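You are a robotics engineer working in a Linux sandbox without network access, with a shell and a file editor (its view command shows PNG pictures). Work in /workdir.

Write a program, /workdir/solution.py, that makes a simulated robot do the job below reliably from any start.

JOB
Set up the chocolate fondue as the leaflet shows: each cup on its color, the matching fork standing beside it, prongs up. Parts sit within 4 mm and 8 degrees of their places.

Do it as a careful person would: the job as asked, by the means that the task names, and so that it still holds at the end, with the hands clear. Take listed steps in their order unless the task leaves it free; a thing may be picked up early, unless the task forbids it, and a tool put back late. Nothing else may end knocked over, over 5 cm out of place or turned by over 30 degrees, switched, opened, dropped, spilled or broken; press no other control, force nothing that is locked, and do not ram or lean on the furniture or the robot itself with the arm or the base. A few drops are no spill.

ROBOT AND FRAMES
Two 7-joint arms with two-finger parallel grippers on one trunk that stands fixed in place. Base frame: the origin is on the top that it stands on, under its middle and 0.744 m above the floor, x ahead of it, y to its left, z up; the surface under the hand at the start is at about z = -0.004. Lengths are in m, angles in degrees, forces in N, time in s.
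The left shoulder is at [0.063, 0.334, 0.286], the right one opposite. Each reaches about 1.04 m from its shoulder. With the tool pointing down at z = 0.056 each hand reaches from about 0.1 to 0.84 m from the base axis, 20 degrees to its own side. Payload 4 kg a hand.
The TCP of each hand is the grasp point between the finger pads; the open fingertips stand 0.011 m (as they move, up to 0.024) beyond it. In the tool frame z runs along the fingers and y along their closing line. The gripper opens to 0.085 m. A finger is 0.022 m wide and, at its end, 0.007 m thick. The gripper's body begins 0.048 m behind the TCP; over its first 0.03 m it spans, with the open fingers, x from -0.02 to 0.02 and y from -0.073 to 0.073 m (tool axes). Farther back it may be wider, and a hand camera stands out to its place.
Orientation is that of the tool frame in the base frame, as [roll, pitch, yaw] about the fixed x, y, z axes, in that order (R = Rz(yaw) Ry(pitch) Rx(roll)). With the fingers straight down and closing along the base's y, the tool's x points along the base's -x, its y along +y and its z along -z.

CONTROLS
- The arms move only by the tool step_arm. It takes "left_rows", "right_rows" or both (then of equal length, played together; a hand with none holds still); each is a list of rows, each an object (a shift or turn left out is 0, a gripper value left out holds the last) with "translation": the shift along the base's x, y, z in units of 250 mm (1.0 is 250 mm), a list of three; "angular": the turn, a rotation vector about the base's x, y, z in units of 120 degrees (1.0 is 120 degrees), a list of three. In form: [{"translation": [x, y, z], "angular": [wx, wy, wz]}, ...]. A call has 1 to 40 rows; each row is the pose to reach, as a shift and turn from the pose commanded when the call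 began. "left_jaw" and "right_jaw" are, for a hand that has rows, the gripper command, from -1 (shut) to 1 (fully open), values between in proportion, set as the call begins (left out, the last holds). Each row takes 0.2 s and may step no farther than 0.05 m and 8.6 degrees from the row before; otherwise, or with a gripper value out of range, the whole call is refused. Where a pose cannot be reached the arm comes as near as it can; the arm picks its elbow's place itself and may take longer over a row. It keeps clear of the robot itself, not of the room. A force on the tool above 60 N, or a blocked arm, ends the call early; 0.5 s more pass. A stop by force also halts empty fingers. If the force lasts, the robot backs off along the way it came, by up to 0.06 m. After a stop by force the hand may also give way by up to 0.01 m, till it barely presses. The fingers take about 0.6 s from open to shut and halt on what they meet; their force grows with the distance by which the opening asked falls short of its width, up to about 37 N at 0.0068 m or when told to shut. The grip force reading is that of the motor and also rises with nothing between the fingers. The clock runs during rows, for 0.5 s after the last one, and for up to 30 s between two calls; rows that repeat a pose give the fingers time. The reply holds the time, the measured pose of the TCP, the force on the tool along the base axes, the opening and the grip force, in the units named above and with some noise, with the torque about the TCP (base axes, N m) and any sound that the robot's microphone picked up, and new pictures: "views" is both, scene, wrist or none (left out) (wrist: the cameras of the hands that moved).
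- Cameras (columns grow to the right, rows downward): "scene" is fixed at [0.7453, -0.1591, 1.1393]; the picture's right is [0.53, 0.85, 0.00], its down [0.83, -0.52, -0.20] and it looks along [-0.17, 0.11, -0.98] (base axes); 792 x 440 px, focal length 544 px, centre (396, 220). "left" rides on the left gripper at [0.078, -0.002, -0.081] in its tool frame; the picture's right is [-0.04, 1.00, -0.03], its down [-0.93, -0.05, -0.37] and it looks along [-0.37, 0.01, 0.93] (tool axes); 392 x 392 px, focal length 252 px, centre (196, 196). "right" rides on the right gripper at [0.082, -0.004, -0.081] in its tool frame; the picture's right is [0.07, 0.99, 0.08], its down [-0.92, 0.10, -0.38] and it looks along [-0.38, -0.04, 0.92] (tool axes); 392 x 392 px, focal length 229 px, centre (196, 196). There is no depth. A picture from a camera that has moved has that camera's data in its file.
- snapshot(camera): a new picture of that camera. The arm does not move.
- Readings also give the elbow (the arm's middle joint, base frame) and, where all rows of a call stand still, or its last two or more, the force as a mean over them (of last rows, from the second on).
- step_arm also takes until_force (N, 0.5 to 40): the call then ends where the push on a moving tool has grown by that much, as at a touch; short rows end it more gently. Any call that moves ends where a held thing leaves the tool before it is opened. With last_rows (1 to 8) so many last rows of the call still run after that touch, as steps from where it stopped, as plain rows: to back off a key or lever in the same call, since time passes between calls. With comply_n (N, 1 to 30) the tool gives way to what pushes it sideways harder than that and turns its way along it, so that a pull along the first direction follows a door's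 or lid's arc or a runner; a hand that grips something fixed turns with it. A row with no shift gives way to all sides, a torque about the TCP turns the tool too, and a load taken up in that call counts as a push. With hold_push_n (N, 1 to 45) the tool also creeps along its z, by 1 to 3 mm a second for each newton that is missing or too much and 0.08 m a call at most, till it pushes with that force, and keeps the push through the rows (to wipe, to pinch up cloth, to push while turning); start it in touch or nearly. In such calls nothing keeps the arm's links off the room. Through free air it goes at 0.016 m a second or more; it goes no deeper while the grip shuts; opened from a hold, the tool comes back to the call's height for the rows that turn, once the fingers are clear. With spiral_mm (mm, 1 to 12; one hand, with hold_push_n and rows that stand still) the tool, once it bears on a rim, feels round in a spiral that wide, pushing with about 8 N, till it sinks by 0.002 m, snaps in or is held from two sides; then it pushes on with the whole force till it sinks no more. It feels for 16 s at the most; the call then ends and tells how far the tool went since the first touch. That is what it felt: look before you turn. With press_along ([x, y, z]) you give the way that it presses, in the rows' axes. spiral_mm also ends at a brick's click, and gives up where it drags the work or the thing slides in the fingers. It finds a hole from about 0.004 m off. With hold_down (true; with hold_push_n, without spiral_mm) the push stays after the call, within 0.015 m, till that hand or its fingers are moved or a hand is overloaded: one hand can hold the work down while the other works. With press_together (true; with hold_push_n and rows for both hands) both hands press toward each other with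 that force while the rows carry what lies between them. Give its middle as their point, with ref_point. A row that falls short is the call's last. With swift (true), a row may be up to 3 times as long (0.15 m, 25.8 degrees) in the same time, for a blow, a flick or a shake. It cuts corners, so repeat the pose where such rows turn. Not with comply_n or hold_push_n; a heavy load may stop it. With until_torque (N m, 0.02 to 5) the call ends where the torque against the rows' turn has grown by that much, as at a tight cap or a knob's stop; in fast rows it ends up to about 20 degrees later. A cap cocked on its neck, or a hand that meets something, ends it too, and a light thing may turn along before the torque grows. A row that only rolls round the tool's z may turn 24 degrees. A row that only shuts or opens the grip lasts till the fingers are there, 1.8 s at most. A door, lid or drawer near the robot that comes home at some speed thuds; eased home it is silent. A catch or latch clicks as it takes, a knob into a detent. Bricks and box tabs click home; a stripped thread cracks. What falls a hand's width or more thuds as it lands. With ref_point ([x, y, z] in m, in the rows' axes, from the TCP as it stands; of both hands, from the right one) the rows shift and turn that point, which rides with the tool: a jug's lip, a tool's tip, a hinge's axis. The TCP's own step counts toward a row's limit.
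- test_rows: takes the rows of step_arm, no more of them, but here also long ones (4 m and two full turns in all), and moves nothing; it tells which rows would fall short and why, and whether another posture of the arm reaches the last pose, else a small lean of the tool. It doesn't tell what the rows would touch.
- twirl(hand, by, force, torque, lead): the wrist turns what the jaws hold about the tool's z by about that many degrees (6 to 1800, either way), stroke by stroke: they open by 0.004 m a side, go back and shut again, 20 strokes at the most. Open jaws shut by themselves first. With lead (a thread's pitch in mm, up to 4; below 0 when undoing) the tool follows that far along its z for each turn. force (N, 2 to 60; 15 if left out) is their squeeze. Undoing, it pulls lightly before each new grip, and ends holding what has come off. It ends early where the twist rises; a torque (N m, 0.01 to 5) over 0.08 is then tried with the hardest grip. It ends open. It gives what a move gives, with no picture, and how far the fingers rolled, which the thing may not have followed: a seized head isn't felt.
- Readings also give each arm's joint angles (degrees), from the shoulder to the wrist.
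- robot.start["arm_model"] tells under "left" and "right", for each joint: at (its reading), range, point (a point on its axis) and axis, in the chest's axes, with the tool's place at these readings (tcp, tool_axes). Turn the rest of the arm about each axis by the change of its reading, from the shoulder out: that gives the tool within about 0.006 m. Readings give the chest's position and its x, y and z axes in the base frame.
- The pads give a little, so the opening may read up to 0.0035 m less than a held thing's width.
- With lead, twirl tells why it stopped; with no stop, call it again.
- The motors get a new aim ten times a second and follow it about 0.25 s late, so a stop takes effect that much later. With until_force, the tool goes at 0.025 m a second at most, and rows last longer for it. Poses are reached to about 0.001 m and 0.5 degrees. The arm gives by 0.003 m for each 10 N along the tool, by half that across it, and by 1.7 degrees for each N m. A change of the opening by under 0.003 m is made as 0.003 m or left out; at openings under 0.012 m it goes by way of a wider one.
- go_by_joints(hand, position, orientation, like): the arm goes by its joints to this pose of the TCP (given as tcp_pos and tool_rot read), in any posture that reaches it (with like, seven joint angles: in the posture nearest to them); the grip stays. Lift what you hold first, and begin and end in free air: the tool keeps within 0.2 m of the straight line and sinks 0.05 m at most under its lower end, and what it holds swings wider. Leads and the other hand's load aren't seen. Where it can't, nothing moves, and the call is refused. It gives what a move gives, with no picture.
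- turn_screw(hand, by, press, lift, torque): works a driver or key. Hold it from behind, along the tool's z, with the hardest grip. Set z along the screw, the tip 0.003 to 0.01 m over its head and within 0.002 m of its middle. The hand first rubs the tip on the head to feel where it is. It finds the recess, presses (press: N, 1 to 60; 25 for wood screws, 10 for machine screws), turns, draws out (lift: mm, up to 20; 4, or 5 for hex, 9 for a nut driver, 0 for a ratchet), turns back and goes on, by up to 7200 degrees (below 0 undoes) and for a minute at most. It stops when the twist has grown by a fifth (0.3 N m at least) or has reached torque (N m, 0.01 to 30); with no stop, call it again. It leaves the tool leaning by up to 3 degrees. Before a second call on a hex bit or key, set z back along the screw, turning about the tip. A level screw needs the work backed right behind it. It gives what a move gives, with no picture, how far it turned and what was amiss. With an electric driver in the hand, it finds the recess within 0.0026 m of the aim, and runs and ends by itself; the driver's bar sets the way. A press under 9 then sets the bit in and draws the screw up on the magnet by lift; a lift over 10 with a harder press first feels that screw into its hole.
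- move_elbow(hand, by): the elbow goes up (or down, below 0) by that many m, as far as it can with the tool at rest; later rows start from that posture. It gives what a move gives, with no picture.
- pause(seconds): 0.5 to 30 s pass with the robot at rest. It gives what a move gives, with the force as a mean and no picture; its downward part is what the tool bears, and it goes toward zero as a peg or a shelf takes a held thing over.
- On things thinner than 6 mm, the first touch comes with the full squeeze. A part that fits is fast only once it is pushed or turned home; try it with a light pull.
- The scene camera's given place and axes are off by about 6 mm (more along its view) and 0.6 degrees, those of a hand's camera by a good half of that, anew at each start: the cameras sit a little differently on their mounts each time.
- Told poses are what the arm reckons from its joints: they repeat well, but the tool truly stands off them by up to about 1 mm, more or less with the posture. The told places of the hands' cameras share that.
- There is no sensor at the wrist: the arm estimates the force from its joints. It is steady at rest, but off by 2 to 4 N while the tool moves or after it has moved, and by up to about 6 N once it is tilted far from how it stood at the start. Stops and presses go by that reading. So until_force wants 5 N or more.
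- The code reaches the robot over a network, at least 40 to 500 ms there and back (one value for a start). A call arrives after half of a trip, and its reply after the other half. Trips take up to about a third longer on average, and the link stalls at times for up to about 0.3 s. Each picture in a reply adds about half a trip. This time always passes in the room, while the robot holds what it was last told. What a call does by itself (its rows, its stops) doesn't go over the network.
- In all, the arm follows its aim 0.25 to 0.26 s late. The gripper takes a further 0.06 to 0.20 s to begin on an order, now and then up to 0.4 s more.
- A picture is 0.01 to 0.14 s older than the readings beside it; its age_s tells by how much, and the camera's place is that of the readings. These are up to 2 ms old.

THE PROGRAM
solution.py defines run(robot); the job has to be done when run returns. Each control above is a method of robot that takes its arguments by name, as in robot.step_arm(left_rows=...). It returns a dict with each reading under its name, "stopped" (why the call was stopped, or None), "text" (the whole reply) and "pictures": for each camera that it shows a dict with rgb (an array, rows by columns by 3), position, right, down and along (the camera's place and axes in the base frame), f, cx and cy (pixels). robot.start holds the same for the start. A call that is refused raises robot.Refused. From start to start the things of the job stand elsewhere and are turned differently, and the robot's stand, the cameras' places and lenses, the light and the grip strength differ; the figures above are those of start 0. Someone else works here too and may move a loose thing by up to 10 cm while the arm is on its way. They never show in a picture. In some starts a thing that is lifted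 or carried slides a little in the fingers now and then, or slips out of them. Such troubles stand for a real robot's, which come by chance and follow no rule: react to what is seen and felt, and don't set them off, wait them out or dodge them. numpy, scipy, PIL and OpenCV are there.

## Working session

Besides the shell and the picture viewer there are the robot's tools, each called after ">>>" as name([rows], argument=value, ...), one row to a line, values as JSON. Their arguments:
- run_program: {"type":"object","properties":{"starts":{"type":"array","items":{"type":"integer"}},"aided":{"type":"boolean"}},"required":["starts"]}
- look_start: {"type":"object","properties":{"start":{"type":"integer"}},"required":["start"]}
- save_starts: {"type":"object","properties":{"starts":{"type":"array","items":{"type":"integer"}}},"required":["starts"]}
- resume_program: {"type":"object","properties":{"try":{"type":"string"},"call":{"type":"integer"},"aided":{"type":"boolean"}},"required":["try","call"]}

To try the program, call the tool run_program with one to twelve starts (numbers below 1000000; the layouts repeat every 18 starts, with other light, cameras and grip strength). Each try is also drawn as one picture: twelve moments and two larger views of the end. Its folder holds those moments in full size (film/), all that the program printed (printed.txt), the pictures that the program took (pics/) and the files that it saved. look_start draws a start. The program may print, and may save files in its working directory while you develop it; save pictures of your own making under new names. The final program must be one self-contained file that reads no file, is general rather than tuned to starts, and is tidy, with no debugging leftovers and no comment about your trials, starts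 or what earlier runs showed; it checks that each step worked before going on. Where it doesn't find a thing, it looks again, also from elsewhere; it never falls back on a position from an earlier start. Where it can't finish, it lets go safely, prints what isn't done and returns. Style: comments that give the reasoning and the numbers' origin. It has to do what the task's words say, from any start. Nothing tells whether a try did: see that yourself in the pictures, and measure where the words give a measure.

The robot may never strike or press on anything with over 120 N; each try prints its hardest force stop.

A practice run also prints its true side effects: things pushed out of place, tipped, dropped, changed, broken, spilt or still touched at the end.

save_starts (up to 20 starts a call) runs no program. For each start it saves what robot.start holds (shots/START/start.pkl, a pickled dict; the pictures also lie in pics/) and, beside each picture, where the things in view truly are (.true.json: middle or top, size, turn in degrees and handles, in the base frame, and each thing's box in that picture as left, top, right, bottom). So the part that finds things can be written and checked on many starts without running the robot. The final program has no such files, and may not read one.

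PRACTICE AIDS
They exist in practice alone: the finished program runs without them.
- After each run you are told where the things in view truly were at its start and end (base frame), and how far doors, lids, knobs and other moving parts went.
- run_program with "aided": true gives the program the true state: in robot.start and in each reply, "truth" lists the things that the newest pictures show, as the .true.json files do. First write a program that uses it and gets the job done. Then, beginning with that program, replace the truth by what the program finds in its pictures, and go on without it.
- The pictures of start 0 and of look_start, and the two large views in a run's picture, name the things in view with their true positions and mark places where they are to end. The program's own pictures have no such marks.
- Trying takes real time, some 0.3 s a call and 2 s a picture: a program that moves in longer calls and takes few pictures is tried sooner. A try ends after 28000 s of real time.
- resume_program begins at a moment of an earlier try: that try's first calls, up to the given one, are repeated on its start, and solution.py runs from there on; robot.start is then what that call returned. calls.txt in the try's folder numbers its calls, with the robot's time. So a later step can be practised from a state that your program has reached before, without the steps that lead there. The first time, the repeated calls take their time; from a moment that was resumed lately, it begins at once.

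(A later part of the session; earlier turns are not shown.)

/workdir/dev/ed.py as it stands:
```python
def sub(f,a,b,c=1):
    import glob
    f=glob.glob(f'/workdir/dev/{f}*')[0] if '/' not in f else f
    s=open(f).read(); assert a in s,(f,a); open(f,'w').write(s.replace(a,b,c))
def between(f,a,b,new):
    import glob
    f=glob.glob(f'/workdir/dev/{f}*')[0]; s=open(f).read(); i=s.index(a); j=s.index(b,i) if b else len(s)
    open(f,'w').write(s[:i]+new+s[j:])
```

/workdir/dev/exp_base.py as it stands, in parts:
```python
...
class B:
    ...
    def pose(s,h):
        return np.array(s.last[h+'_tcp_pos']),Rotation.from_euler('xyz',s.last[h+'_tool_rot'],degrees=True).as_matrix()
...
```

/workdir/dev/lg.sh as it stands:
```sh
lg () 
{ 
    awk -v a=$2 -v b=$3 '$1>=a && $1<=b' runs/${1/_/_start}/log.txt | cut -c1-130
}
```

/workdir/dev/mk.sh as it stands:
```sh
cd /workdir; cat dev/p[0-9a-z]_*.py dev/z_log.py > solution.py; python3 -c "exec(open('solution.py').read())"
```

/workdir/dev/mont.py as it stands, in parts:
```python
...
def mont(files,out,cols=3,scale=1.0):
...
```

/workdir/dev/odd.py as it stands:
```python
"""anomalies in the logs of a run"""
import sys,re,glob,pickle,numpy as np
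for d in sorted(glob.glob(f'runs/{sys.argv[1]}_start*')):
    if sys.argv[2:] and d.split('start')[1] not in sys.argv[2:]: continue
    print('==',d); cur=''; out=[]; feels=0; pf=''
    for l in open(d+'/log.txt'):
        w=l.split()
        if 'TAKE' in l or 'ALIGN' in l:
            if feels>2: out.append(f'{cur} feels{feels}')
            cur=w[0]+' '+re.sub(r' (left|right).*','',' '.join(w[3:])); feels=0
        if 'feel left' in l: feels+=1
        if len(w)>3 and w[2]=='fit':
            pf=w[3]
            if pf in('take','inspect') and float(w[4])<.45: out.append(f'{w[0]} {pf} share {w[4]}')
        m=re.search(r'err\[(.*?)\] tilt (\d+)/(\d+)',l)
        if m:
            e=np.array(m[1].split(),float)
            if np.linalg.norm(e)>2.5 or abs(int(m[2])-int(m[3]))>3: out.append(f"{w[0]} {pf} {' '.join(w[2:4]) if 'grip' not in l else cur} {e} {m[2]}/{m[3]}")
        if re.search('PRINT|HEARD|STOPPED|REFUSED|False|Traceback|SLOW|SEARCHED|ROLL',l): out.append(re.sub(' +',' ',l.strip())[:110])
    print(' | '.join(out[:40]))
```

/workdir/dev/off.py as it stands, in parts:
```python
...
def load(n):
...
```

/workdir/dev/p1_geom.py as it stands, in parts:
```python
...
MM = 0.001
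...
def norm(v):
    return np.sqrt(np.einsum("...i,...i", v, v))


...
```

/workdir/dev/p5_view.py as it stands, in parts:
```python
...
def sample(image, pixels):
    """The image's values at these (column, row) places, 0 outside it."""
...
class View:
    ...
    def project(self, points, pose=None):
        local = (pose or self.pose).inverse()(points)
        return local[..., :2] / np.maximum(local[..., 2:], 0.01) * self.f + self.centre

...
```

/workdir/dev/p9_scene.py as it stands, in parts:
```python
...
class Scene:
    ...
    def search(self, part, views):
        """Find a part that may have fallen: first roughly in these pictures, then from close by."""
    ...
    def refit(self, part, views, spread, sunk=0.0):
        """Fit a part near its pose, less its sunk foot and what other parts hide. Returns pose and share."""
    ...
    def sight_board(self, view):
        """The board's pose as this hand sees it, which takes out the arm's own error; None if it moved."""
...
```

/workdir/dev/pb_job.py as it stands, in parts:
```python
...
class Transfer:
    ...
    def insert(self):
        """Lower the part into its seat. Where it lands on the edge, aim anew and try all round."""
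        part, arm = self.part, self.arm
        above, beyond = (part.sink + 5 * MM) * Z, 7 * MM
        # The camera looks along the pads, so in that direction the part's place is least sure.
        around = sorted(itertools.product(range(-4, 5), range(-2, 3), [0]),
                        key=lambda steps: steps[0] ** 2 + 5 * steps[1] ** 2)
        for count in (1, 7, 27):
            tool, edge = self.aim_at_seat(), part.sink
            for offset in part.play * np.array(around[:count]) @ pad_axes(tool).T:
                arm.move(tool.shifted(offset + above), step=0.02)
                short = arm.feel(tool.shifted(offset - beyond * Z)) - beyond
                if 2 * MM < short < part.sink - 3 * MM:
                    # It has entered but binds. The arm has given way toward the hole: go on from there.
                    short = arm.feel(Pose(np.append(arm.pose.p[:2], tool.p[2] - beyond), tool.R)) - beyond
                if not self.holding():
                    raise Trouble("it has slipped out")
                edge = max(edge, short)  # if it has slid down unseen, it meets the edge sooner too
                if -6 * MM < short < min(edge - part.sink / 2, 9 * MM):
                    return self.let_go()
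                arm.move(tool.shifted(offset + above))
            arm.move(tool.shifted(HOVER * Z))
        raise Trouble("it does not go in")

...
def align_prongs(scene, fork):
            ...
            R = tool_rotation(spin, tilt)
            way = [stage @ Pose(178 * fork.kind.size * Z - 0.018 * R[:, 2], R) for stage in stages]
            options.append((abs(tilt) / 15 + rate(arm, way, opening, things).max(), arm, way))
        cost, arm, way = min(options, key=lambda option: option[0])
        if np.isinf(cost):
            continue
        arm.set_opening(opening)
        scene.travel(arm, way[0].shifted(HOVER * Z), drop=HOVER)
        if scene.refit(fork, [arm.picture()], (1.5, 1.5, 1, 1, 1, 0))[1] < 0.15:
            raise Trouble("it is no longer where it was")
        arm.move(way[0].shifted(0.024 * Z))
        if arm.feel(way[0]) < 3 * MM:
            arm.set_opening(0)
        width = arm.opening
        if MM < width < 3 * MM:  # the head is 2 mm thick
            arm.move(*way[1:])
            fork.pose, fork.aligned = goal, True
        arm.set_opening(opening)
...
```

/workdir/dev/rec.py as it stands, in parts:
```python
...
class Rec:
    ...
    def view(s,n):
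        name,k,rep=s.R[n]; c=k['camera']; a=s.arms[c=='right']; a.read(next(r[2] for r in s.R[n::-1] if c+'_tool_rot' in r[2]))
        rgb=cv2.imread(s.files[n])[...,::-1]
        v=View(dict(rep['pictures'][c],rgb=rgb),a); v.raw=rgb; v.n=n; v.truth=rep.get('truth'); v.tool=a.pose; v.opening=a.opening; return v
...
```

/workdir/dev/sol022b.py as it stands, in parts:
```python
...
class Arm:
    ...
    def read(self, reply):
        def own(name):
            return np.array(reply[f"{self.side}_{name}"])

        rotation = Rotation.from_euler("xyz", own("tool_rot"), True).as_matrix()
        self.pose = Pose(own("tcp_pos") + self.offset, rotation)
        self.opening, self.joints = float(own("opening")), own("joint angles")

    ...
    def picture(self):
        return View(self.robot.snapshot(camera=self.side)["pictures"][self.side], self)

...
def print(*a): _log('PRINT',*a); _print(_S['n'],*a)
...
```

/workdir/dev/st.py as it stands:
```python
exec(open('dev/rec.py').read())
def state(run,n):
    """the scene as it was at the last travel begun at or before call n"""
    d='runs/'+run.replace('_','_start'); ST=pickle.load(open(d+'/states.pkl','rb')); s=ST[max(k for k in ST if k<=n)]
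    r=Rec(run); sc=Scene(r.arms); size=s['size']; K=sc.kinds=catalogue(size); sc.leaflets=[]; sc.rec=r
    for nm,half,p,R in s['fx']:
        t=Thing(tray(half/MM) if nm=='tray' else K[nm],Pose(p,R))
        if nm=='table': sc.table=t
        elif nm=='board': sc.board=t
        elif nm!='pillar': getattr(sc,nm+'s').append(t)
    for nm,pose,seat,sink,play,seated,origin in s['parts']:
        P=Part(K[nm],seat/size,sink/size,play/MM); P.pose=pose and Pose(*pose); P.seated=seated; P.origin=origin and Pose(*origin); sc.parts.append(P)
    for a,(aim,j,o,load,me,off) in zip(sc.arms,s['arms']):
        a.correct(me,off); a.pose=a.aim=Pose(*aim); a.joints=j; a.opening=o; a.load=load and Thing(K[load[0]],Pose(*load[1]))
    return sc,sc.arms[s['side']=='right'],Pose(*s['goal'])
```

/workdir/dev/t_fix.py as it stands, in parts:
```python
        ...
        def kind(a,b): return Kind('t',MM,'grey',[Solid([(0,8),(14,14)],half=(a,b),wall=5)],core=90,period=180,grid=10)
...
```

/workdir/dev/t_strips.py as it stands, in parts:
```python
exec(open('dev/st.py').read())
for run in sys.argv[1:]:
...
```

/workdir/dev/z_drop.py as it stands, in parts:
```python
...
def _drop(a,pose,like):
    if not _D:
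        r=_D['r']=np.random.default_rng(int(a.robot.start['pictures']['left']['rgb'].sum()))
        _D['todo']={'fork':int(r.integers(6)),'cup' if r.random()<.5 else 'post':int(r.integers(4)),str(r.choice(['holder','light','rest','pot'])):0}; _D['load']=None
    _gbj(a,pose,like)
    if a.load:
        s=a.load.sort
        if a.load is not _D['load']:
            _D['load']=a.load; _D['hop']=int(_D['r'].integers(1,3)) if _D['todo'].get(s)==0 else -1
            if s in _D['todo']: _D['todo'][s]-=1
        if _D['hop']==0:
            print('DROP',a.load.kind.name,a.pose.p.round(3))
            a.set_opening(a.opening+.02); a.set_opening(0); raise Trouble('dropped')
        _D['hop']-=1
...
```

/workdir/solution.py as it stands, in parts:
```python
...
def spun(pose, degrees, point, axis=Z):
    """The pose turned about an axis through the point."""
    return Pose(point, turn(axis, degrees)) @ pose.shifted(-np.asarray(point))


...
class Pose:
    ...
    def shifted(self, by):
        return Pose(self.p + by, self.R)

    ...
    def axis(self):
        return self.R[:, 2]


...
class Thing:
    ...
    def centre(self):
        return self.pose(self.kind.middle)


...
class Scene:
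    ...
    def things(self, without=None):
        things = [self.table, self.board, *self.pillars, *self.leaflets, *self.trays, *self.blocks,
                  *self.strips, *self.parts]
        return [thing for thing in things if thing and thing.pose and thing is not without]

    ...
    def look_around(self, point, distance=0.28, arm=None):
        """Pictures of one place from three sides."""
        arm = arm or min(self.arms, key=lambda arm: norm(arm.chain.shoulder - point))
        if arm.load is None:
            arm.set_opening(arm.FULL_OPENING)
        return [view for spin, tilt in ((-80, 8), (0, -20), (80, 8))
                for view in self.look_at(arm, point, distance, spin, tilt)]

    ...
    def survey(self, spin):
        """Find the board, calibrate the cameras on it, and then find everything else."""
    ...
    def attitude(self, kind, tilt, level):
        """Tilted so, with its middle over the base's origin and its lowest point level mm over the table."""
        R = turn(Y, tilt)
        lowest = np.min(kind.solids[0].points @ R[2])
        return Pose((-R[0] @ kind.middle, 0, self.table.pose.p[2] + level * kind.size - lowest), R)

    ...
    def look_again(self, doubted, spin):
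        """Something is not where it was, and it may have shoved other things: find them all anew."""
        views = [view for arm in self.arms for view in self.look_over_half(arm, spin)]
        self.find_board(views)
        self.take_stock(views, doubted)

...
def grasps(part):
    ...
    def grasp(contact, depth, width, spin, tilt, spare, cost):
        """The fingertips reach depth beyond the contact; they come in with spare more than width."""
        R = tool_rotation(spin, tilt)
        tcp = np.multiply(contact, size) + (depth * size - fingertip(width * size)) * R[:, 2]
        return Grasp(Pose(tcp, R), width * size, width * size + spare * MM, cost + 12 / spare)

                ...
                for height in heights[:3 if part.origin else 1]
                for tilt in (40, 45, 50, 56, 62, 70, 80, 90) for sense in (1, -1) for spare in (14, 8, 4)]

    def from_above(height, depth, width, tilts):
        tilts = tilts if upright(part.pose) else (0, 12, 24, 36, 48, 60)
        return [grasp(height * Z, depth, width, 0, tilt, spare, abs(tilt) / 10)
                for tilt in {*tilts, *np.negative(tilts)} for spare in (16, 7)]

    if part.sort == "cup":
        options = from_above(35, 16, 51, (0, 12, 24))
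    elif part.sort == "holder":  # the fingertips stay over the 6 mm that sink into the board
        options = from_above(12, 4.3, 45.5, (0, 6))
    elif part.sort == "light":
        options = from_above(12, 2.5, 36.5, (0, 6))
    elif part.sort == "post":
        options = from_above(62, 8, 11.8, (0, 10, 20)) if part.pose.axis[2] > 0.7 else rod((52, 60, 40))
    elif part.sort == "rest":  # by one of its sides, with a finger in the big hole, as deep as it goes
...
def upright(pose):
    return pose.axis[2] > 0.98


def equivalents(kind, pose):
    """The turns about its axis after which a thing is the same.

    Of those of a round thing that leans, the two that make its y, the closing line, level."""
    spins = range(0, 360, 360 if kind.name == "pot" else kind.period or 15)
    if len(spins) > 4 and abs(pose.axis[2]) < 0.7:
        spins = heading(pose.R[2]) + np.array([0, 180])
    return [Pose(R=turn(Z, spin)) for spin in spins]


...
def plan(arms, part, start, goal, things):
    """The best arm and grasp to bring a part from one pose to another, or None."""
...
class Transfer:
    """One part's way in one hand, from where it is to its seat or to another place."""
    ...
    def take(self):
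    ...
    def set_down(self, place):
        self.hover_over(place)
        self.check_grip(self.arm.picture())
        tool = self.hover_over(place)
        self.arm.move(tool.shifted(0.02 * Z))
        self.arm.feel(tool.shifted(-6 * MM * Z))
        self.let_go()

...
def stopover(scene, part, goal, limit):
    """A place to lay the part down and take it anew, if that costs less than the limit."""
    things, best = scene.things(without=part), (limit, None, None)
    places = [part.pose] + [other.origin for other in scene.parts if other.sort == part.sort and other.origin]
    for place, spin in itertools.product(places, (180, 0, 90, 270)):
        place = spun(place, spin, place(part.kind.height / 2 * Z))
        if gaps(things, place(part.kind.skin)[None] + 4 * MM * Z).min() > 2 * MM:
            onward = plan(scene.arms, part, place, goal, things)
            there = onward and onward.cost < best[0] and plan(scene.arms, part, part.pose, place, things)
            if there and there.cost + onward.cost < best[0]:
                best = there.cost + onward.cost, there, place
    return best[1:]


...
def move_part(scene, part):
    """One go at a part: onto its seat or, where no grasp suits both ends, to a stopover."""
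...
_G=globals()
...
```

```bash
cd /workdir && . dev/lg.sh; lg 029_109 435 540 | grep "feel\|inspect" | cut -c1-70 | awk '{printf "%s ",$5} END{print ""}'; OMP_NUM_THREADS=1 python3 - <<'E'
exec(open('dev/st.py').read())
sc,arm,goal=state('029_109',420)
k=sc.kinds['holder']
ims=[]
L=[(207,(0.599,0.212,-.007)),(326,(0.539,0.111,.007)),(346,(0.599,0.212,-.007)),(406,(0.599,0.212,-.007)),(417,(.437,.044,.01))]
L+=[(n,(0.599,0.212,-.007)) for n in sc.rec.shots if 381<n<=391]
L+=[(n,(0.539,0.111,.007)) for n in sc.rec.shots if 242<n<=309]
for n,p in L:
    v=sc.rec.view(n); uv=v.project(np.array(p)+8*MM*Z)
    if not sample(v.free,uv) or norm(v.pose.p-p)>.3: continue
    h=45; c=uv; z=300/2/h
    M=np.array([[z,0,150-z*c[0]],[0,z,150-z*c[1]]]); im=cv2.warpAffine(np.ascontiguousarray(v.raw[...,::-1]),M,(300,300),flags=cv2.INTER_CUBIC); im=(255*(im/255.)**.7).astype('u1')
    cv2.putText(im,str(n),(2,14),0,.5,(0,255,255),1); ims.append(im)
mont(ims[:12],'/tmp/a.png',4,1)
E
```

```text
14.1 14.1 14.0 13.9 14.0 14.0 13.8 14.2 14.0 14.0 14.0 13.7 13.9 13.6 13.4 13.2 13.2 13.0 12.3 12.0 11.8 12.0 11.8 11.6 11.3 11.3 11.4 11.4 11.0 11.0 10.8 10.6 0.79 0.57 light 
```

View /tmp/a.png

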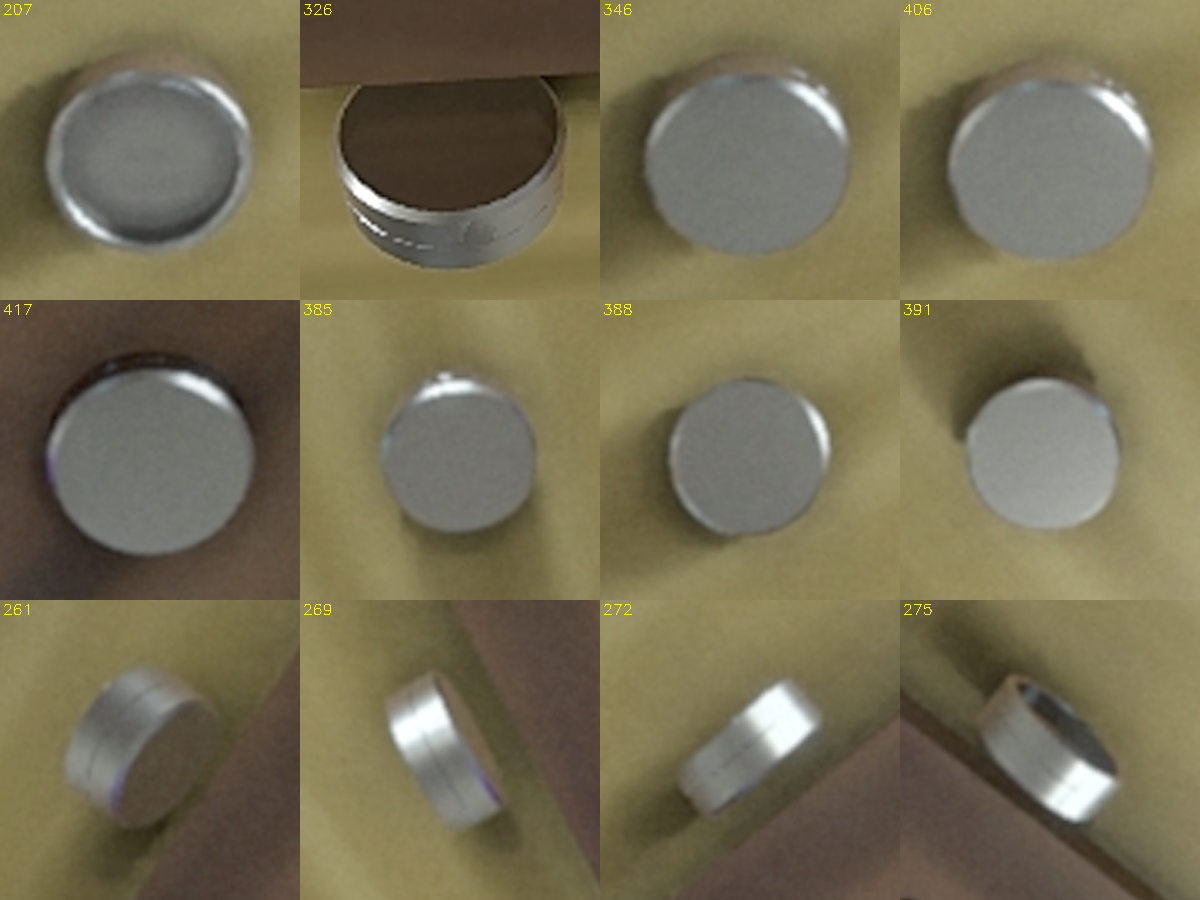

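```bash
cd /workdir && python3 - <<'E'
import pickle,glob,re
for d in sorted(glob.glob('runs/0[12]*_start*')):
    try: L=open(d+'/log.txt').read().split('\n'); R=pickle.load(open(d+'/rec.pkl','rb'))
    except Exception: continue
    k=0
    for l in L:
        if ' TAKE ' in l: last=l; 
        if ' took ' in l: k+=1; t0=float(l.split()[1])
        if ('STOPPED' in l and 'left the tool' in l) or 'slipped out' in l:
            n=int(l.split()[0]); s='left' if ' left ' in last else 'right'
            print(d[5:],n,'lift#',k,' '.join(last.split()[3:6]),'dt',float(l.split()[1])-t0,R[n][2][s+'_tcp_pos'])
E
. dev/lg.sh; lg 029_115 430 660 | grep -B2 "red fork" | grep -v "^--" | cut -c1-110 | head -50
```

```text
014_start5 595 lift# 18 purple fork right dt 13.0 [0.4807, 0.0474, 0.1932]
015_start43 272 lift# 12 post left [0.552 dt 4.0 [0.5039, -0.0101, 0.1331]
020_start60 341 lift# 13 rest left [0.436 dt 4.0 [0.5117, 0.2578, 0.1103]
022_start73 291 lift# 13 rest left [0.333 dt 6.0 [0.4262, 0.1764, 0.1242]
023_start77 1049 lift# 14 post left [0.564 dt 10.0 [0.4291, -0.0475, 0.1054]
023_start80 300 lift# 7 holder left [0.534 dt 2.0 [0.5345, 0.1583, 0.0951]
026_start89 207 lift# 8 tea light left dt 11.0 [0.5108, 0.078, 0.063]
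029_start109 212 lift# 7 holder left [0.599 dt 1.0 [0.4936, 0.0825, 0.0878]
029_start109 350 lift# 8 holder left [0.599 dt 38.0 [0.5988, 0.213, 0.052]
 515   995   shut 0.002 33.6
 518  1001   aligned None
 518  1001 ALIGN red fork
 521  1004   fit align_prongs 0.07 v1 [-0.3  0.8  0. ] [-0.2 -0.1 -0. ]
 521  1004   fit align_prongs 0.40 v1 [-0.8 -0.2  0.1] [-0.2 -0.1 -0. ]
 521  1004 PRINT red fork: it is no longer where it was
 560  1077   fit inspect 0.61 v3 [-0.6  1.1 -0.2] [ 0.1 -0.7 -0. ]
 560  1077   fit inspect 0.76 v3 [-0.3  0.  -0.2] [-0.1  0.6 -0. ]
 560  1077   inspect red fork True 0.14
 560  1077   fit inspect 0.75 v3 [ 0.4  0.3 -0.3] [ 0.3 -0.7  0.1]
 560  1077   inspect purple fork True 0.22
 560  1077 ALIGN red fork
 564  1086   fit align_prongs 0.11 v1 [ 0.1 -0.2 -0. ] [0.1 0.  0. ]
 564  1086   fit align_prongs 0.41 v1 [ 0.  -0.1 -0. ] [-0.1  0.1 -0. ]
 564  1086 PRINT red fork: it is no longer where it was
 605  1166   fit inspect 0.67 v3 [-0.1  0.1 -0.2] [ 0.3 -0.2 -0.1]
 605  1166   fit inspect 0.78 v3 [ 0.  -0.2 -0.2] [-0.3  0.1 -0. ]
 605  1166   inspect red fork True 0.14
 605  1166   fit inspect 0.75 v3 [ 0.3  0.3 -0.3] [ 0.3 -0.7  0. ]
 605  1166   inspect purple fork True 0.23
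 605  1166 ALIGN red fork
 609  1175   fit align_prongs 0.11 v1 [ 0.  -0.2 -0. ] [0.1 0.  0. ]
 609  1175   fit align_prongs 0.41 v1 [ 0.1 -0.3  0. ] [-0.2 -0.  -0. ]
 609  1175 PRINT red fork: it is no longer where it was
 647  1243   fit inspect 0.64 v3 [-0.2  0.1 -0.2] [ 0.2 -0.2 -0. ]
 647  1243   fit inspect 0.76 v3 [ 0.  -0.1 -0.1] [-0.2  0.  -0.1]
 647  1243   inspect red fork True 0.09
 647  1243   fit inspect 0.75 v3 [ 0.3  0.  -0.2] [ 0.  -0.6 -0. ]
 647  1243   inspect purple fork True 0.18
 647  1243 ALIGN red fork
 651  1253   fit align_prongs 0.14 v1 [ 0.3 -0.1 -0. ] [ 0.1  0.1 -0. ]
 651  1253   fit align_prongs 0.44 v1 [-0.1 -0.1  0. ] [-0.1  0.1 -0. ]
 651  1253 PRINT red fork: it is no longer where it was
```

```bash
cd /workdir && . dev/lg.sh; lg 029_111 340 530 | grep -v "fit inspect 0.[5-9].* v3"| awk '/feel left/{printf "%s ",$5; f=1; next} {if(f)print ""; f=0; print}' | cut -c1-200 | head -64
```

```text
 340   590   inspect pot True 0.2
 340   590 TAKE blue fork right [ 0.455 -0.472  0.008] tilt 10
 346   608   fit take 0.85 v1 [ 2.6 -1.3  0. ] [-0.   0.  -0.6]
 346   608   fit take 0.78 v1 [ 0.1  0.  -0.1] [0.  0.  0.1]
0.1 
 349   614   shut 0.0112 34.1
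 350   615   took 0.0112
 350   615 SET_DOWN [ 0.317 -0.466  0.008]
 356   625   fit check_grip 0.80 v1 [-0.5 -0.1 -0.5] [-0.   0.3  0.1]
 356   625   fit check_grip 0.80 v1 [ 0.  -0.1 -1.5] [-0.   0.   0.1]
 356   625   fit check_grip 0.80 v1 [-2.6  0.   1.9] [0.  1.5 0.1]
 356   625     grip 0.0112 
5.4 
 360   631 TAKE blue fork right [ 0.356 -0.468  0.007] tilt 45
 363   637   fit take 0.73 v1 [-0.1 -0.2 -0.1] [0.  0.  0.1]
 363   637   fit take 0.77 v1 [ 0.1 -0.2  0. ] [-0.   0.   0.1]
-0.0 
 366   643   shut 0.0112 33.6
 367   644   took 0.0112
 374   657   fit check_grip 0.47 v1 [ 0.3  0.4 -0.1] [-0.1 -0.  -0. ]
 374   657   fit check_grip 0.54 v1 [-0.1  0.3 -3.8] [-0.1  0.1 -0. ]
 374   657   fit check_grip 0.49 v1 [-0.7  0.3 -3.4] [-0.1 -5.  -0. ]
 374   657     grip 0.0112 
 374   657   fit fit_board 0.75 v1 [ 0.   0.5 -0. ] [0. 0. 0.]
0.7 
 379   663   fit check_grip 0.46 v1 [ 0.3 -0.2 -0.1] [0.  0.3 0. ]
 379   663   fit check_grip 0.45 v1 [ 0.  -0.2 -1.1] [0.  0.1 0. ]
 379   663   fit check_grip 0.32 v1 [ 5.9  0.1 -2.9] [-0.   0.4 -0. ]
 379   663     grip 0.0112 
 379   663   fit fit_board 0.78 v1 [0.4 0.2 0. ] [0. 0. 0.]
0.8 0.7 0.8 17.6 17.6 17.8 17.7 0.8 0.7 
 404   701   fit check_grip 0.45 v1 [-0.1 -0.1  0. ] [-0.  0.  0.]
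 404   701   fit check_grip 0.47 v1 [-0.1 -0.  -2.1] [-0.   0.2  0. ]
 404   701   fit check_grip 0.51 v1 [0.8 0.  3.6] [-0.   1.9 -0. ]
 404   701     grip 0.0112 
 404   701   fit fit_board 0.77 v1 [0.2 0.1 0. ] [0. 0. 0.]
0.8 1.0 1.0 17.6 17.6 0.7 17.6 17.5 17.3 17.3 17.7 17.7 17.6 17.6 0.9 0.9 17.7 17.7 17.6 17.6 17.5 17.5 17.8 17.8 0.9 0.9 17.9 17.9 17.6 17.6 17.2 17.2 1.1 
 481   812   fit inspect 0.52 v1 [ 1.7 -0.7  0. ] [0.2 0.8 0. ]
 481   812   fit inspect 0.64 v1 [ 0.4 -0.3  0. ] [-0.3  0.2  0.1]
 481   812   inspect blue fork True 0.41
 481   812 TAKE orange fork right [ 0.37  -0.308  0.008] tilt 40
 487   824   fit take 0.66 v1 [-1.5  0.5  0.1] [ 0. -0. -0.]
 487   824   fit take 0.73 v1 [-0.3 -0.3  0. ] [0.  0.  0.3]
0.0 
 490   830   shut 0.0112 33.9
 491   831   took 0.0112
 497   842   fit check_grip 0.61 v1 [ 0.2 -0.1  0. ] [-0.1 -0.4  0. ]
 497   842   fit check_grip 0.64 v1 [-0.2 -0.1 -2.7] [-0.1 -0.2  0. ]
 497   842   fit check_grip 0.59 v1 [ 0.5 -0.1  2.1] [ 0.  -2.9  0. ]
 497   842     grip 0.0112 
 497   842   fit fit_board 0.75 v1 [-0.  -0.2 -0. ] [0. 0. 0.]
5.6 
 502   850   fit inspect 0.81 v1 [ 0.2 -0.4 -0. ] [0.2 0.5 0. ]
 502   850   fit inspect 0.76 v1 [-0.1  0.2  0. ] [ 0.3  0.3 -0. ]
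 502   850   inspect orange fork True 0.13
 502   850 TAKE purple fork right [ 0.46  -0.358  0.008] tilt 10
 512   884   fit take 0.77 v1 [ 0.6 -1.8  0. ] [-0. -0. -1.]
 512   884   fit take 0.76 v1 [ 0.9 -0.   0. ] [-0.  -0.   0.4]
0.1 
 515   890   shut 0.0112 34.5
 516   891   took 0.0112
 516   891 SET_DOWN [ 0.322 -0.352  0.008]
 522   902   fit check_grip 0.78 v1 [-0.3  0.  -0.4] [0.  0.3 0.1]
 522   902   fit check_grip 0.79 v1 [ 0.1 -0.  -1.3] [-0.   0.1  0.1]
```

```bash
cd /workdir && python3 - <<'E'
exec(open('dev/ed.py').read())
sub('pb','''        above, beyond = (part.sink + 5 * MM) * Z, 7 * MM
''','''        above, beyond = (part.sink + 5 * MM) * Z, 10 * MM
''')
sub('pb','''                if -6 * MM < short < min(edge - part.sink / 2, 9 * MM):
''','''                # Too deep means that it has slid up or that the board has gone; a second look tells which.
                if short < min(edge - part.sink / 2, 9 * MM) and (short > -4 * MM or count > 1):
''')
sub('pb','''        if scene.refit(fork, [arm.picture()], (1.5, 1.5, 1, 1, 1, 0))[1] < 0.15:
''','''        view = arm.picture()  # from here the handle may be lost against the cup of its colour
        if scene.refit(fork, [view], (1.5, 1.5, 1, 1, 1, 0))[1] < 0.15 and not scene.sight_board(view):
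''')
import pickle,glob,re,collections,numpy as np
S=collections.defaultdict(list)
for d in sorted(glob.glob('runs/02*_start*')):
    try: L=open(d+'/log.txt').read().split('\n'); R=pickle.load(open(d+'/rec.pkl','rb'))
    except Exception: continue
    for a,b in zip(L,L[1:]):
        if ' TAKE ' in a and 'fit take' in b: S[re.search(r'(\w+) (left|right)',a).group(1)].append(float(b.split()[4]))
    seen={}
    for n,(name,k,rep) in enumerate(R):
        if not isinstance(rep,str) and rep.get('pictures'):
            for t in rep.get('truth') or []:
                if t['tilt']>50 and t['name'].split()[-1] in('cup','holder','light') and t['centre'][2]<.05: seen.setdefault((t['name'],t['tilt']//20*20),[]).append(n)
    if seen: print(d[5:],{k:(v[0],v[-1]) for k,v in seen.items()})
for k,v in S.items(): print(k,len(v),sorted(v)[:22])
E
grep -n "7 \* MM\|feel left\|7\.\b" dev/odd.py | head; cat dev/z_drop.py
```

```text
023_start80 {('tea light', 80): (392, 1060)}
cup 370 [0.0, 0.0, 0.0, 0.04, 0.04, 0.05, 0.06, 0.36, 0.38, 0.39, 0.39, 0.39, 0.4, 0.4, 0.41, 0.41, 0.41, 0.42, 0.42, 0.42, 0.42, 0.42]
holder 64 [0.41, 0.49, 0.5, 0.52, 0.53, 0.58, 0.59, 0.59, 0.6, 0.6, 0.61, 0.61, 0.61, 0.61, 0.62, 0.62, 0.63, 0.63, 0.63, 0.64, 0.64, 0.64]
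light 68 [0.35, 0.37, 0.38, 0.48, 0.51, 0.51, 0.52, 0.59, 0.62, 0.64, 0.67, 0.67, 0.69, 0.69, 0.69, 0.69, 0.74, 0.75, 0.75, 0.75, 0.75, 0.76]
post 297 [0.0, 0.13, 0.23, 0.3, 0.35, 0.36, 0.4, 0.4, 0.44, 0.45, 0.46, 0.46, 0.46, 0.47, 0.49, 0.5, 0.5, 0.51, 0.52, 0.52, 0.52, 0.52]
rest 71 [0.49, 0.51, 0.52, 0.54, 0.55, 0.56, 0.56, 0.57, 0.57, 0.57, 0.57, 0.59, 0.59, 0.6, 0.61, 0.61, 0.61, 0.61, 0.61, 0.61, 0.62, 0.62]
pot 68 [0.15, 0.16, 0.19, 0.24, 0.41, 0.65, 0.66, 0.67, 0.67, 0.69, 0.7, 0.71, 0.71, 0.72, 0.72, 0.72, 0.72, 0.73, 0.73, 0.74, 0.74, 0.75]
fork 428 [0.28, 0.31, 0.37, 0.39, 0.4, 0.4, 0.4, 0.4, 0.45, 0.49, 0.49, 0.49, 0.5, 0.5, 0.5, 0.51, 0.52, 0.52, 0.54, 0.54, 0.55, 0.55]
11:        if 'feel left' in l: feels+=1

# ================= development only: let go of some parts in mid-carry to practise the recovery
_D={}
_gbj=Arm.go_by_joints
def _drop(a,pose,like):
    if not _D:
        r=_D['r']=np.random.default_rng(int(a.robot.start['pictures']['left']['rgb'].sum()))
        _D['todo']={'fork':int(r.integers(6)),'cup' if r.random()<.5 else 'post':int(r.integers(4)),str(r.choice(['holder','light','rest','pot'])):0}; _D['load']=None
    _gbj(a,pose,like)
    if a.load:
        s=a.load.sort
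        if a.load is not _D['load']:
            _D['load']=a.load; _D['hop']=int(_D['r'].integers(1,3)) if _D['todo'].get(s)==0 else -1
            if s in _D['todo']: _D['todo'][s]-=1
        if _D['hop']==0:
            print('DROP',a.load.kind.name,a.pose.p.round(3))
            a.set_opening(a.opening+.02); a.set_opening(0); raise Trouble('dropped')
        _D['hop']-=1
Arm.go_by_joints=_drop
```

```bash
cd /workdir && grep -A1 "TAKE pot" runs/02*/log.txt | grep "fit take 0.[0-4]" | cut -c1-70; python3 - <<'E'
exec(open('dev/ed.py').read())
between('pa','    def from_above','    if part.sort == "cup"','''    def from_above(height, depth, width, tilts):
        ways = [(height, tilt, tilt / 10) for tilt in (tilts if upright(part.pose) else range(0, 61, 12))]
        if overturned(part):
            ways += [(part.kind.height / size - height, 180 - tilt, cost) for _, tilt, cost in ways]
        return [grasp(at * Z, depth, width, 0, leaning, spare, cost)
                for at, tilt, cost in ways for leaning in {tilt, -tilt} for spare in (16, 7)]

''')
sub('pa','''def equivalents(''','''def overturned(part):
    return part.sort in ("cup", "holder", "light") and part.pose.axis[2] < -0.5


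def equivalents(''')
sub('pb','''    for place, spin in itertools.product(places, (180, 0, 90, 270)):
''','''    if overturned(part):  # half a turn is too much for one grasp, so it is laid on its side first
        on_side = scene.attitude(part.kind, 81 if part.sort == "cup" else 90, 0)
        goal, places = places[-1], [on_side.shifted(place.p - scene.table.pose.p) for place in places[1:]]
    for place, spin in itertools.product(places, (180, 0, 90, 270)):
''')
E
cat > dev/z_flip.py <<'E'
# ---- dev: overturn some parts, take pictures, turn them back
_ov=overturned
def _flip(scene,part):
    global overturned
    home=part.pose
    for tilt in (81 if part.sort=='cup' else 90,180):
        p0=part.pose; overturned=lambda p:True; up=_G['upright']; _G['upright']=lambda p:False
        base=scene.attitude(part.kind,tilt,0).shifted(home.p-scene.table.pose.p); opts=[]
        for spin in (0,90,180,270)[:1 if tilt==180 else 4]:
            place=spun(base,spin,base(part.kind.middle)); c=plan(scene.arms,part,p0,place,scene.things(without=part))
            if c: opts.append((c.cost,c,place))
        overturned=_ov; _G['upright']=up
        if not opts: print('NOFLIP',part.kind.name,tilt); return
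        _,c,place=min(opts,key=merit_of); t=Transfer(scene,part,c); t.take(); t.set_down(place)
        scene.refit(part,scene.look_around(part.centre,.24),(2,2,1,2,2,2))
    print('FLIPPED',part.kind.name)
def set_up(scene):
    scene.survey(0)
    for part in scene.parts[:6]:
        if part.centre[1]>0 and part is not scene.parts[0]:
            try: move_part(scene,part)
            except Trouble as t: print(t); scene.look_again(part,0)
    for part in (scene.parts[0],scene.parts[6],scene.parts[7]):
        try:
            _flip(scene,part)
            for _ in range(4):
                if not part.seated: move_part(scene,part)
            print('BACK',part.kind.name,part.seated)
        except Trouble as t: print(part.kind.name,t)
E
sh dev/mk.sh; cat dev/z_flip.py >> solution.py; python3 -c "import solution"
```

```text
runs/021_start62/log.txt- 605  1528   fit take 0.19 v1 [-0.7  0.8  0. 
runs/021_start62/log.txt- 821  2262   fit take 0.15 v1 [-0.2 -1.4  0.2
runs/021_start62/log.txt- 955  2674   fit take 0.24 v1 [ 0.3  0.2 -0. 
runs/021_start62/log.txt-1079  3074   fit take 0.16 v1 [ 0.5 -0.6  0.2
runs/026_start89/log.txt- 454   949   fit take 0.41 v1 [-0.5 -0.6 -0. 
```

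>>> run_program(starts=[109,110,114,117,119], aided=true)

```text
start 109: the program ran to its end; ended at 314 s after 158 calls; force stops 0; side effects: none; picture: runs/030_start109/film.png
truly, at the start (base frame, m): fondue board middle [0.437, 0.044, 0.004], turned 102.0 degrees; candle holder middle [0.599, 0.212, 0.001], turned 126.0 degrees; tea light middle [0.473, 0.383, 0.004], turned -114.0 degrees; stand post middle [0.475, 0.428, 0.036], turned -134.0 degrees; stand post middle [0.437, 0.417, 0.036], turned -7.0 degrees; stand post middle [0.464, 0.466, 0.036], turned 149.0 degrees; stand post middle [0.403, 0.442, 0.036], turned 139.0 degrees; pot rest middle [0.334, 0.405, 0.008], turned -74.0 degrees; fondue pot middle [0.369, 0.294, 0.026], turned 133.0 degrees; red dipping cup middle [0.562, 0.402, 0.014], turned 22.0 degrees; red fondue fork middle [0.549, -0.313, 0.003], turned -88.0 degrees; orange dipping cup middle [0.696, -0.296, 0.014], turned -35.0 degrees; orange fondue fork middle [0.551, -0.194, 0.003], turned 91.0 degrees; yellow dipping cup middle [0.515, 0.485, 0.014], turned -169.0 degrees; yellow fondue fork middle [0.552, -0.39, 0.003], turned -88.0 degrees; green dipping cup middle [0.7, -0.37, 0.014], turned -14.0 degrees
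truly, at the end (base frame, m): fondue board middle [0.437, 0.044, 0.004], turned 102.0 degrees; candle holder middle [0.6, 0.212, 0.001], turned 120.0 degrees; tea light middle [0.483, 0.386, 0.004], turned -114.0 degrees; stand post middle [0.49, 0.434, 0.036], turned -132.0 degrees; stand post middle [0.451, 0.423, 0.036], turned -8.0 degrees; stand post middle [0.479, 0.472, 0.036], turned 146.0 degrees; stand post middle [0.429, 0.452, 0.017], turned 110.0 degrees; pot rest middle [0.344, 0.407, 0.008], turned -74.0 degrees; fondue pot middle [0.379, 0.297, 0.026], turned 133.0 degrees; red dipping cup middle [0.559, 0.41, 0.018], turned -139.0 degrees; red fondue fork middle [0.549, -0.313, 0.003], turned -88.0 degrees; orange dipping cup middle [0.696, -0.296, 0.014], turned -35.0 degrees; orange fondue fork middle [0.551, -0.194, 0.003], turned 91.0 degrees; yellow dipping cup middle [0.517, -0.046, 0.027], turned 129.0 degrees; yellow fondue fork middle [0.552, -0.39, 0.003], turned -88.0 degrees; green dipping cup middle [0.7, -0.37, 0.014], turned -14.0 degrees
134 red cup it is no longer where it was
144 holder held like this it can't be put there
151 tea light it is no longer where it was
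158 Not done: red cup, orange cup, green cup, purple cup, holder, tea light, post, post, post, post, rest, pot, blue fork, orange fork, purple fork, green fork, yellow fork, red fork
calls 158 clock 314.2 cpu 82

start 110: the program ran to its end; ended at 283 s after 137 calls; force stops 0; side effects: fd holder is still touched; picture: runs/030_start110/film.png
truly, at the start (base frame, m): fondue board middle [0.465, 0.021, 0.008], turned 86.0 degrees; candle holder middle [0.553, 0.275, 0.008], turned -102.0 degrees; tea light middle [0.545, 0.355, 0.008], turned -70.0 degrees; stand post middle [0.571, 0.413, 0.04], turned -120.0 degrees; stand post middle [0.506, 0.404, 0.04], turned -50.0 degrees; stand post middle [0.572, 0.453, 0.04], turned 133.0 degrees; stand post middle [0.53, 0.476, 0.04], turned 171.0 degrees; pot rest middle [0.422, 0.426, 0.011], turned -173.0 degrees; fondue pot middle [0.442, 0.31, 0.03], turned -91.0 degrees; red dipping cup middle [0.624, 0.369, 0.017], turned -58.0 degrees; red fondue fork middle [0.469, -0.326, 0.006], turned -93.0 degrees; orange dipping cup middle [0.64, -0.305, 0.018], turned 143.0 degrees; orange fondue fork middle [0.467, -0.213, 0.006], turned -92.0 degrees; yellow dipping cup middle [0.641, 0.44, 0.017], turned -14.0 degrees; yellow fondue fork middle [0.465, -0.406, 0.006], turned -93.0 degrees; green dipping cup middle [0.641, -0.39, 0.018], turned -39.0 degrees
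truly, at the end (base frame, m): fondue board middle [0.465, 0.021, 0.008], turned 86.0 degrees; candle holder middle [0.372, 0.54, 0.314], turned -13.0 degrees; tea light middle [0.545, 0.355, 0.008], turned -70.0 degrees; stand post middle [0.571, 0.413, 0.04], turned -120.0 degrees; stand post middle [0.506, 0.404, 0.04], turned -50.0 degrees; stand post middle [0.572, 0.453, 0.04], turned 133.0 degrees; stand post middle [0.53, 0.476, 0.04], turned 171.0 degrees; pot rest middle [0.422, 0.426, 0.011], turned -173.0 degrees; fondue pot middle [0.442, 0.31, 0.03], turned -91.0 degrees; red dipping cup middle [0.625, 0.372, 0.017], turned -64.0 degrees; red fondue fork middle [0.469, -0.326, 0.006], turned -93.0 degrees; orange dipping cup middle [0.64, -0.305, 0.018], turned 143.0 degrees; orange fondue fork middle [0.467, -0.213, 0.006], turned -92.0 degrees; yellow dipping cup middle [0.519, -0.091, 0.031], turned -93.0 degrees; yellow fondue fork middle [0.465, -0.406, 0.006], turned -93.0 degrees; green dipping cup middle [0.641, -0.39, 0.018], turned -39.0 degrees
109 red cup held like this it can't be put there
118 holder held like this it can't be put there
132 tea light the fingers met something
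137 Not done: red cup, orange cup, green cup, purple cup, holder, tea light, post, post, post, post, rest, pot, blue fork, orange fork, purple fork, green fork, yellow fork, red fork
calls 137 clock 282.8 cpu 84

start 114: the program ran to its end; ended at 403 s after 198 calls; force stops 0; side effects: none; picture: runs/030_start114/film.png
truly, at the start (base frame, m): fondue board middle [0.532, -0.087, 0.003], turned 173.0 degrees; candle holder middle [0.543, 0.17, 0.003], turned 68.0 degrees; tea light middle [0.427, 0.08, -0.001], turned 7.0 degrees; stand post middle [0.573, 0.28, 0.034], turned 56.0 degrees; stand post middle [0.508, 0.298, 0.034], turned -20.0 degrees; stand post middle [0.578, 0.342, 0.034], turned 92.0 degrees; stand post middle [0.521, 0.361, 0.034], turned -35.0 degrees; pot rest middle [0.436, 0.353, 0.006], turned -104.0 degrees; fondue pot middle [0.441, 0.236, 0.024], turned -109.0 degrees; red dipping cup middle [0.633, 0.244, 0.012], turned 130.0 degrees; red fondue fork middle [0.465, -0.415, 0.001], turned -95.0 degrees; orange dipping cup middle [0.633, -0.417, 0.012], turned 15.0 degrees; orange fondue fork middle [0.485, -0.296, 0.001], turned -95.0 degrees; yellow dipping cup middle [0.642, 0.313, 0.012], turned 155.0 degrees; yellow fondue fork middle [0.458, -0.49, 0.001], turned -95.0 degrees; green dipping cup middle [0.637, -0.483, 0.012], turned -127.0 degrees
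truly, at the end (base frame, m): fondue board middle [0.532, -0.087, 0.003], turned 173.0 degrees; candle holder middle [0.544, 0.169, 0.003], turned 62.0 degrees; tea light middle [0.427, 0.081, -0.001], turned -1.0 degrees; stand post middle [0.573, 0.28, 0.034], turned 56.0 degrees; stand post middle [0.508, 0.298, 0.034], turned -20.0 degrees; stand post middle [0.578, 0.342, 0.034], turned 92.0 degrees; stand post middle [0.521, 0.361, 0.034], turned -35.0 degrees; pot rest middle [0.436, 0.353, 0.006], turned -104.0 degrees; fondue pot middle [0.441, 0.236, 0.024], turned -109.0 degrees; red dipping cup middle [0.633, 0.244, 0.012], turned 121.0 degrees; red fondue fork middle [0.465, -0.415, 0.001], turned -95.0 degrees; orange dipping cup middle [0.633, -0.417, 0.012], turned 15.0 degrees; orange fondue fork middle [0.485, -0.296, 0.001], turned -95.0 degrees; yellow dipping cup middle [0.643, -0.041, 0.025], turned 179.0 degrees; yellow fondue fork middle [0.458, -0.49, 0.001], turned -95.0 degrees; green dipping cup middle [0.637, -0.483, 0.012], turned -127.0 degrees
111 red cup held like this it can't be put there
118 holder held like this it can't be put there
182 FLIPPED tea light
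195 tea light held like this it can't be put there
198 Not done: red cup, orange cup, green cup, purple cup, holder, tea light, post, post, post, post, rest, pot, orange fork, blue fork, yellow fork, red fork, purple fork, green fork
calls 198 clock 402.5 cpu 98

start 117: the program ran to its end; ended at 294 s after 140 calls; force stops 0; side effects: fd holder is still touched; picture: runs/030_start117/film.png
truly, at the start (base frame, m): fondue board middle [0.527, 0.052, 0.005], turned -7.0 degrees; candle holder middle [0.538, 0.351, 0.006], turned -87.0 degrees; tea light middle [0.528, 0.411, 0.005], turned -110.0 degrees; stand post middle [0.529, 0.464, 0.039], turned 178.0 degrees; stand post middle [0.467, 0.444, 0.039], turned -173.0 degrees; stand post middle [0.52, 0.505, 0.039], turned 163.0 degrees; stand post middle [0.479, 0.495, 0.039], turned -123.0 degrees; pot rest middle [0.369, 0.443, 0.009], turned -75.0 degrees; fondue pot middle [0.421, 0.329, 0.028], turned -83.0 degrees; red dipping cup middle [0.601, 0.431, 0.016], turned 42.0 degrees; red fondue fork middle [0.501, -0.301, 0.004], turned -86.0 degrees; orange dipping cup middle [0.665, -0.27, 0.016], turned -76.0 degrees; orange fondue fork middle [0.499, -0.182, 0.004], turned -90.0 degrees; yellow dipping cup middle [0.596, 0.521, 0.016], turned -179.0 degrees; yellow fondue fork middle [0.506, -0.376, 0.004], turned -86.0 degrees; green dipping cup middle [0.686, -0.335, 0.016], turned -118.0 degrees
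truly, at the end (base frame, m): fondue board middle [0.527, 0.052, 0.005], turned -7.0 degrees; candle holder middle [0.367, 0.54, 0.316], turned 134.0 degrees; tea light middle [0.528, 0.411, 0.005], turned -110.0 degrees; stand post middle [0.529, 0.464, 0.039], turned 178.0 degrees; stand post middle [0.467, 0.444, 0.039], turned -173.0 degrees; stand post middle [0.52, 0.505, 0.039], turned 163.0 degrees; stand post middle [0.479, 0.495, 0.039], turned -123.0 degrees; pot rest middle [0.369, 0.443, 0.009], turned -75.0 degrees; fondue pot middle [0.421, 0.329, 0.028], turned -83.0 degrees; red dipping cup middle [0.6, 0.43, 0.016], turned 41.0 degrees; red fondue fork middle [0.501, -0.301, 0.004], turned -86.0 degrees; orange dipping cup middle [0.665, -0.27, 0.016], turned -76.0 degrees; orange fondue fork middle [0.499, -0.182, 0.004], turned -90.0 degrees; yellow dipping cup middle [0.409, 0.003, 0.029], turned 99.0 degrees; yellow fondue fork middle [0.506, -0.376, 0.004], turned -86.0 degrees; green dipping cup middle [0.686, -0.335, 0.016], turned -118.0 degrees
112 red cup held like this it can't be put there
126 holder held like this it can't be put there
135 tea light the fingers met something
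140 Not done: red cup, orange cup, green cup, purple cup, holder, tea light, post, post, post, post, rest, pot, blue fork, orange fork, green fork, purple fork, red fork, yellow fork
calls 140 clock 293.5 cpu 93

start 119: the program ran to its end; ended at 260 s after 133 calls; force stops 0; side effects: fd light is still touched; picture: runs/030_start119/film.png
truly, at the start (base frame, m): fondue board middle [0.473, 0.036, 0.006], turned 175.0 degrees; candle holder middle [0.538, 0.324, 0.006], turned -45.0 degrees; tea light middle [0.61, 0.227, 0.002], turned -67.0 degrees; stand post middle [0.529, 0.455, 0.039], turned 107.0 degrees; stand post middle [0.501, 0.421, 0.039], turned 109.0 degrees; stand post middle [0.522, 0.496, 0.039], turned 35.0 degrees; stand post middle [0.455, 0.489, 0.039], turned -94.0 degrees; pot rest middle [0.373, 0.436, 0.009], turned -80.0 degrees; fondue pot middle [0.42, 0.325, 0.028], turned -92.0 degrees; red dipping cup middle [0.609, 0.432, 0.016], turned -51.0 degrees; red fondue fork middle [0.453, -0.281, 0.003], turned -92.0 degrees; orange dipping cup middle [0.615, -0.276, 0.016], turned 18.0 degrees; orange fondue fork middle [0.464, -0.171, 0.003], turned 95.0 degrees; yellow dipping cup middle [0.576, 0.506, 0.016], turned 8.0 degrees; yellow fondue fork middle [0.451, -0.353, 0.003], turned -92.0 degrees; green dipping cup middle [0.615, -0.347, 0.016], turned 136.0 degrees
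truly, at the end (base frame, m): fondue board middle [0.473, 0.036, 0.006], turned 175.0 degrees; candle holder middle [0.538, 0.323, 0.006], turned -46.0 degrees; tea light middle [0.372, 0.539, 0.311], turned -111.0 degrees; stand post middle [0.529, 0.455, 0.039], turned 107.0 degrees; stand post middle [0.501, 0.421, 0.039], turned 109.0 degrees; stand post middle [0.522, 0.496, 0.039], turned 35.0 degrees; stand post middle [0.455, 0.489, 0.039], turned -94.0 degrees; pot rest middle [0.373, 0.436, 0.009], turned -80.0 degrees; fondue pot middle [0.42, 0.325, 0.028], turned -92.0 degrees; red dipping cup middle [0.609, 0.432, 0.016], turned -51.0 degrees; red fondue fork middle [0.453, -0.281, 0.003], turned -92.0 degrees; orange dipping cup middle [0.615, -0.276, 0.016], turned 18.0 degrees; orange fondue fork middle [0.464, -0.171, 0.003], turned 95.0 degrees; yellow dipping cup middle [0.589, 0.09, 0.029], turned -13.0 degrees; yellow fondue fork middle [0.451, -0.353, 0.003], turned -92.0 degrees; green dipping cup middle [0.615, -0.347, 0.016], turned 136.0 degrees
111 red cup held like this it can't be put there
118 holder held like this it can't be put there
129 tea light held like this it can't be put there
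133 Not done: red cup, orange cup, green cup, purple cup, holder, tea light, post, post, post, post, rest, pot, orange fork, blue fork, yellow fork, red fork, purple fork, green fork
calls 133 clock 259.5 cpu 75
```

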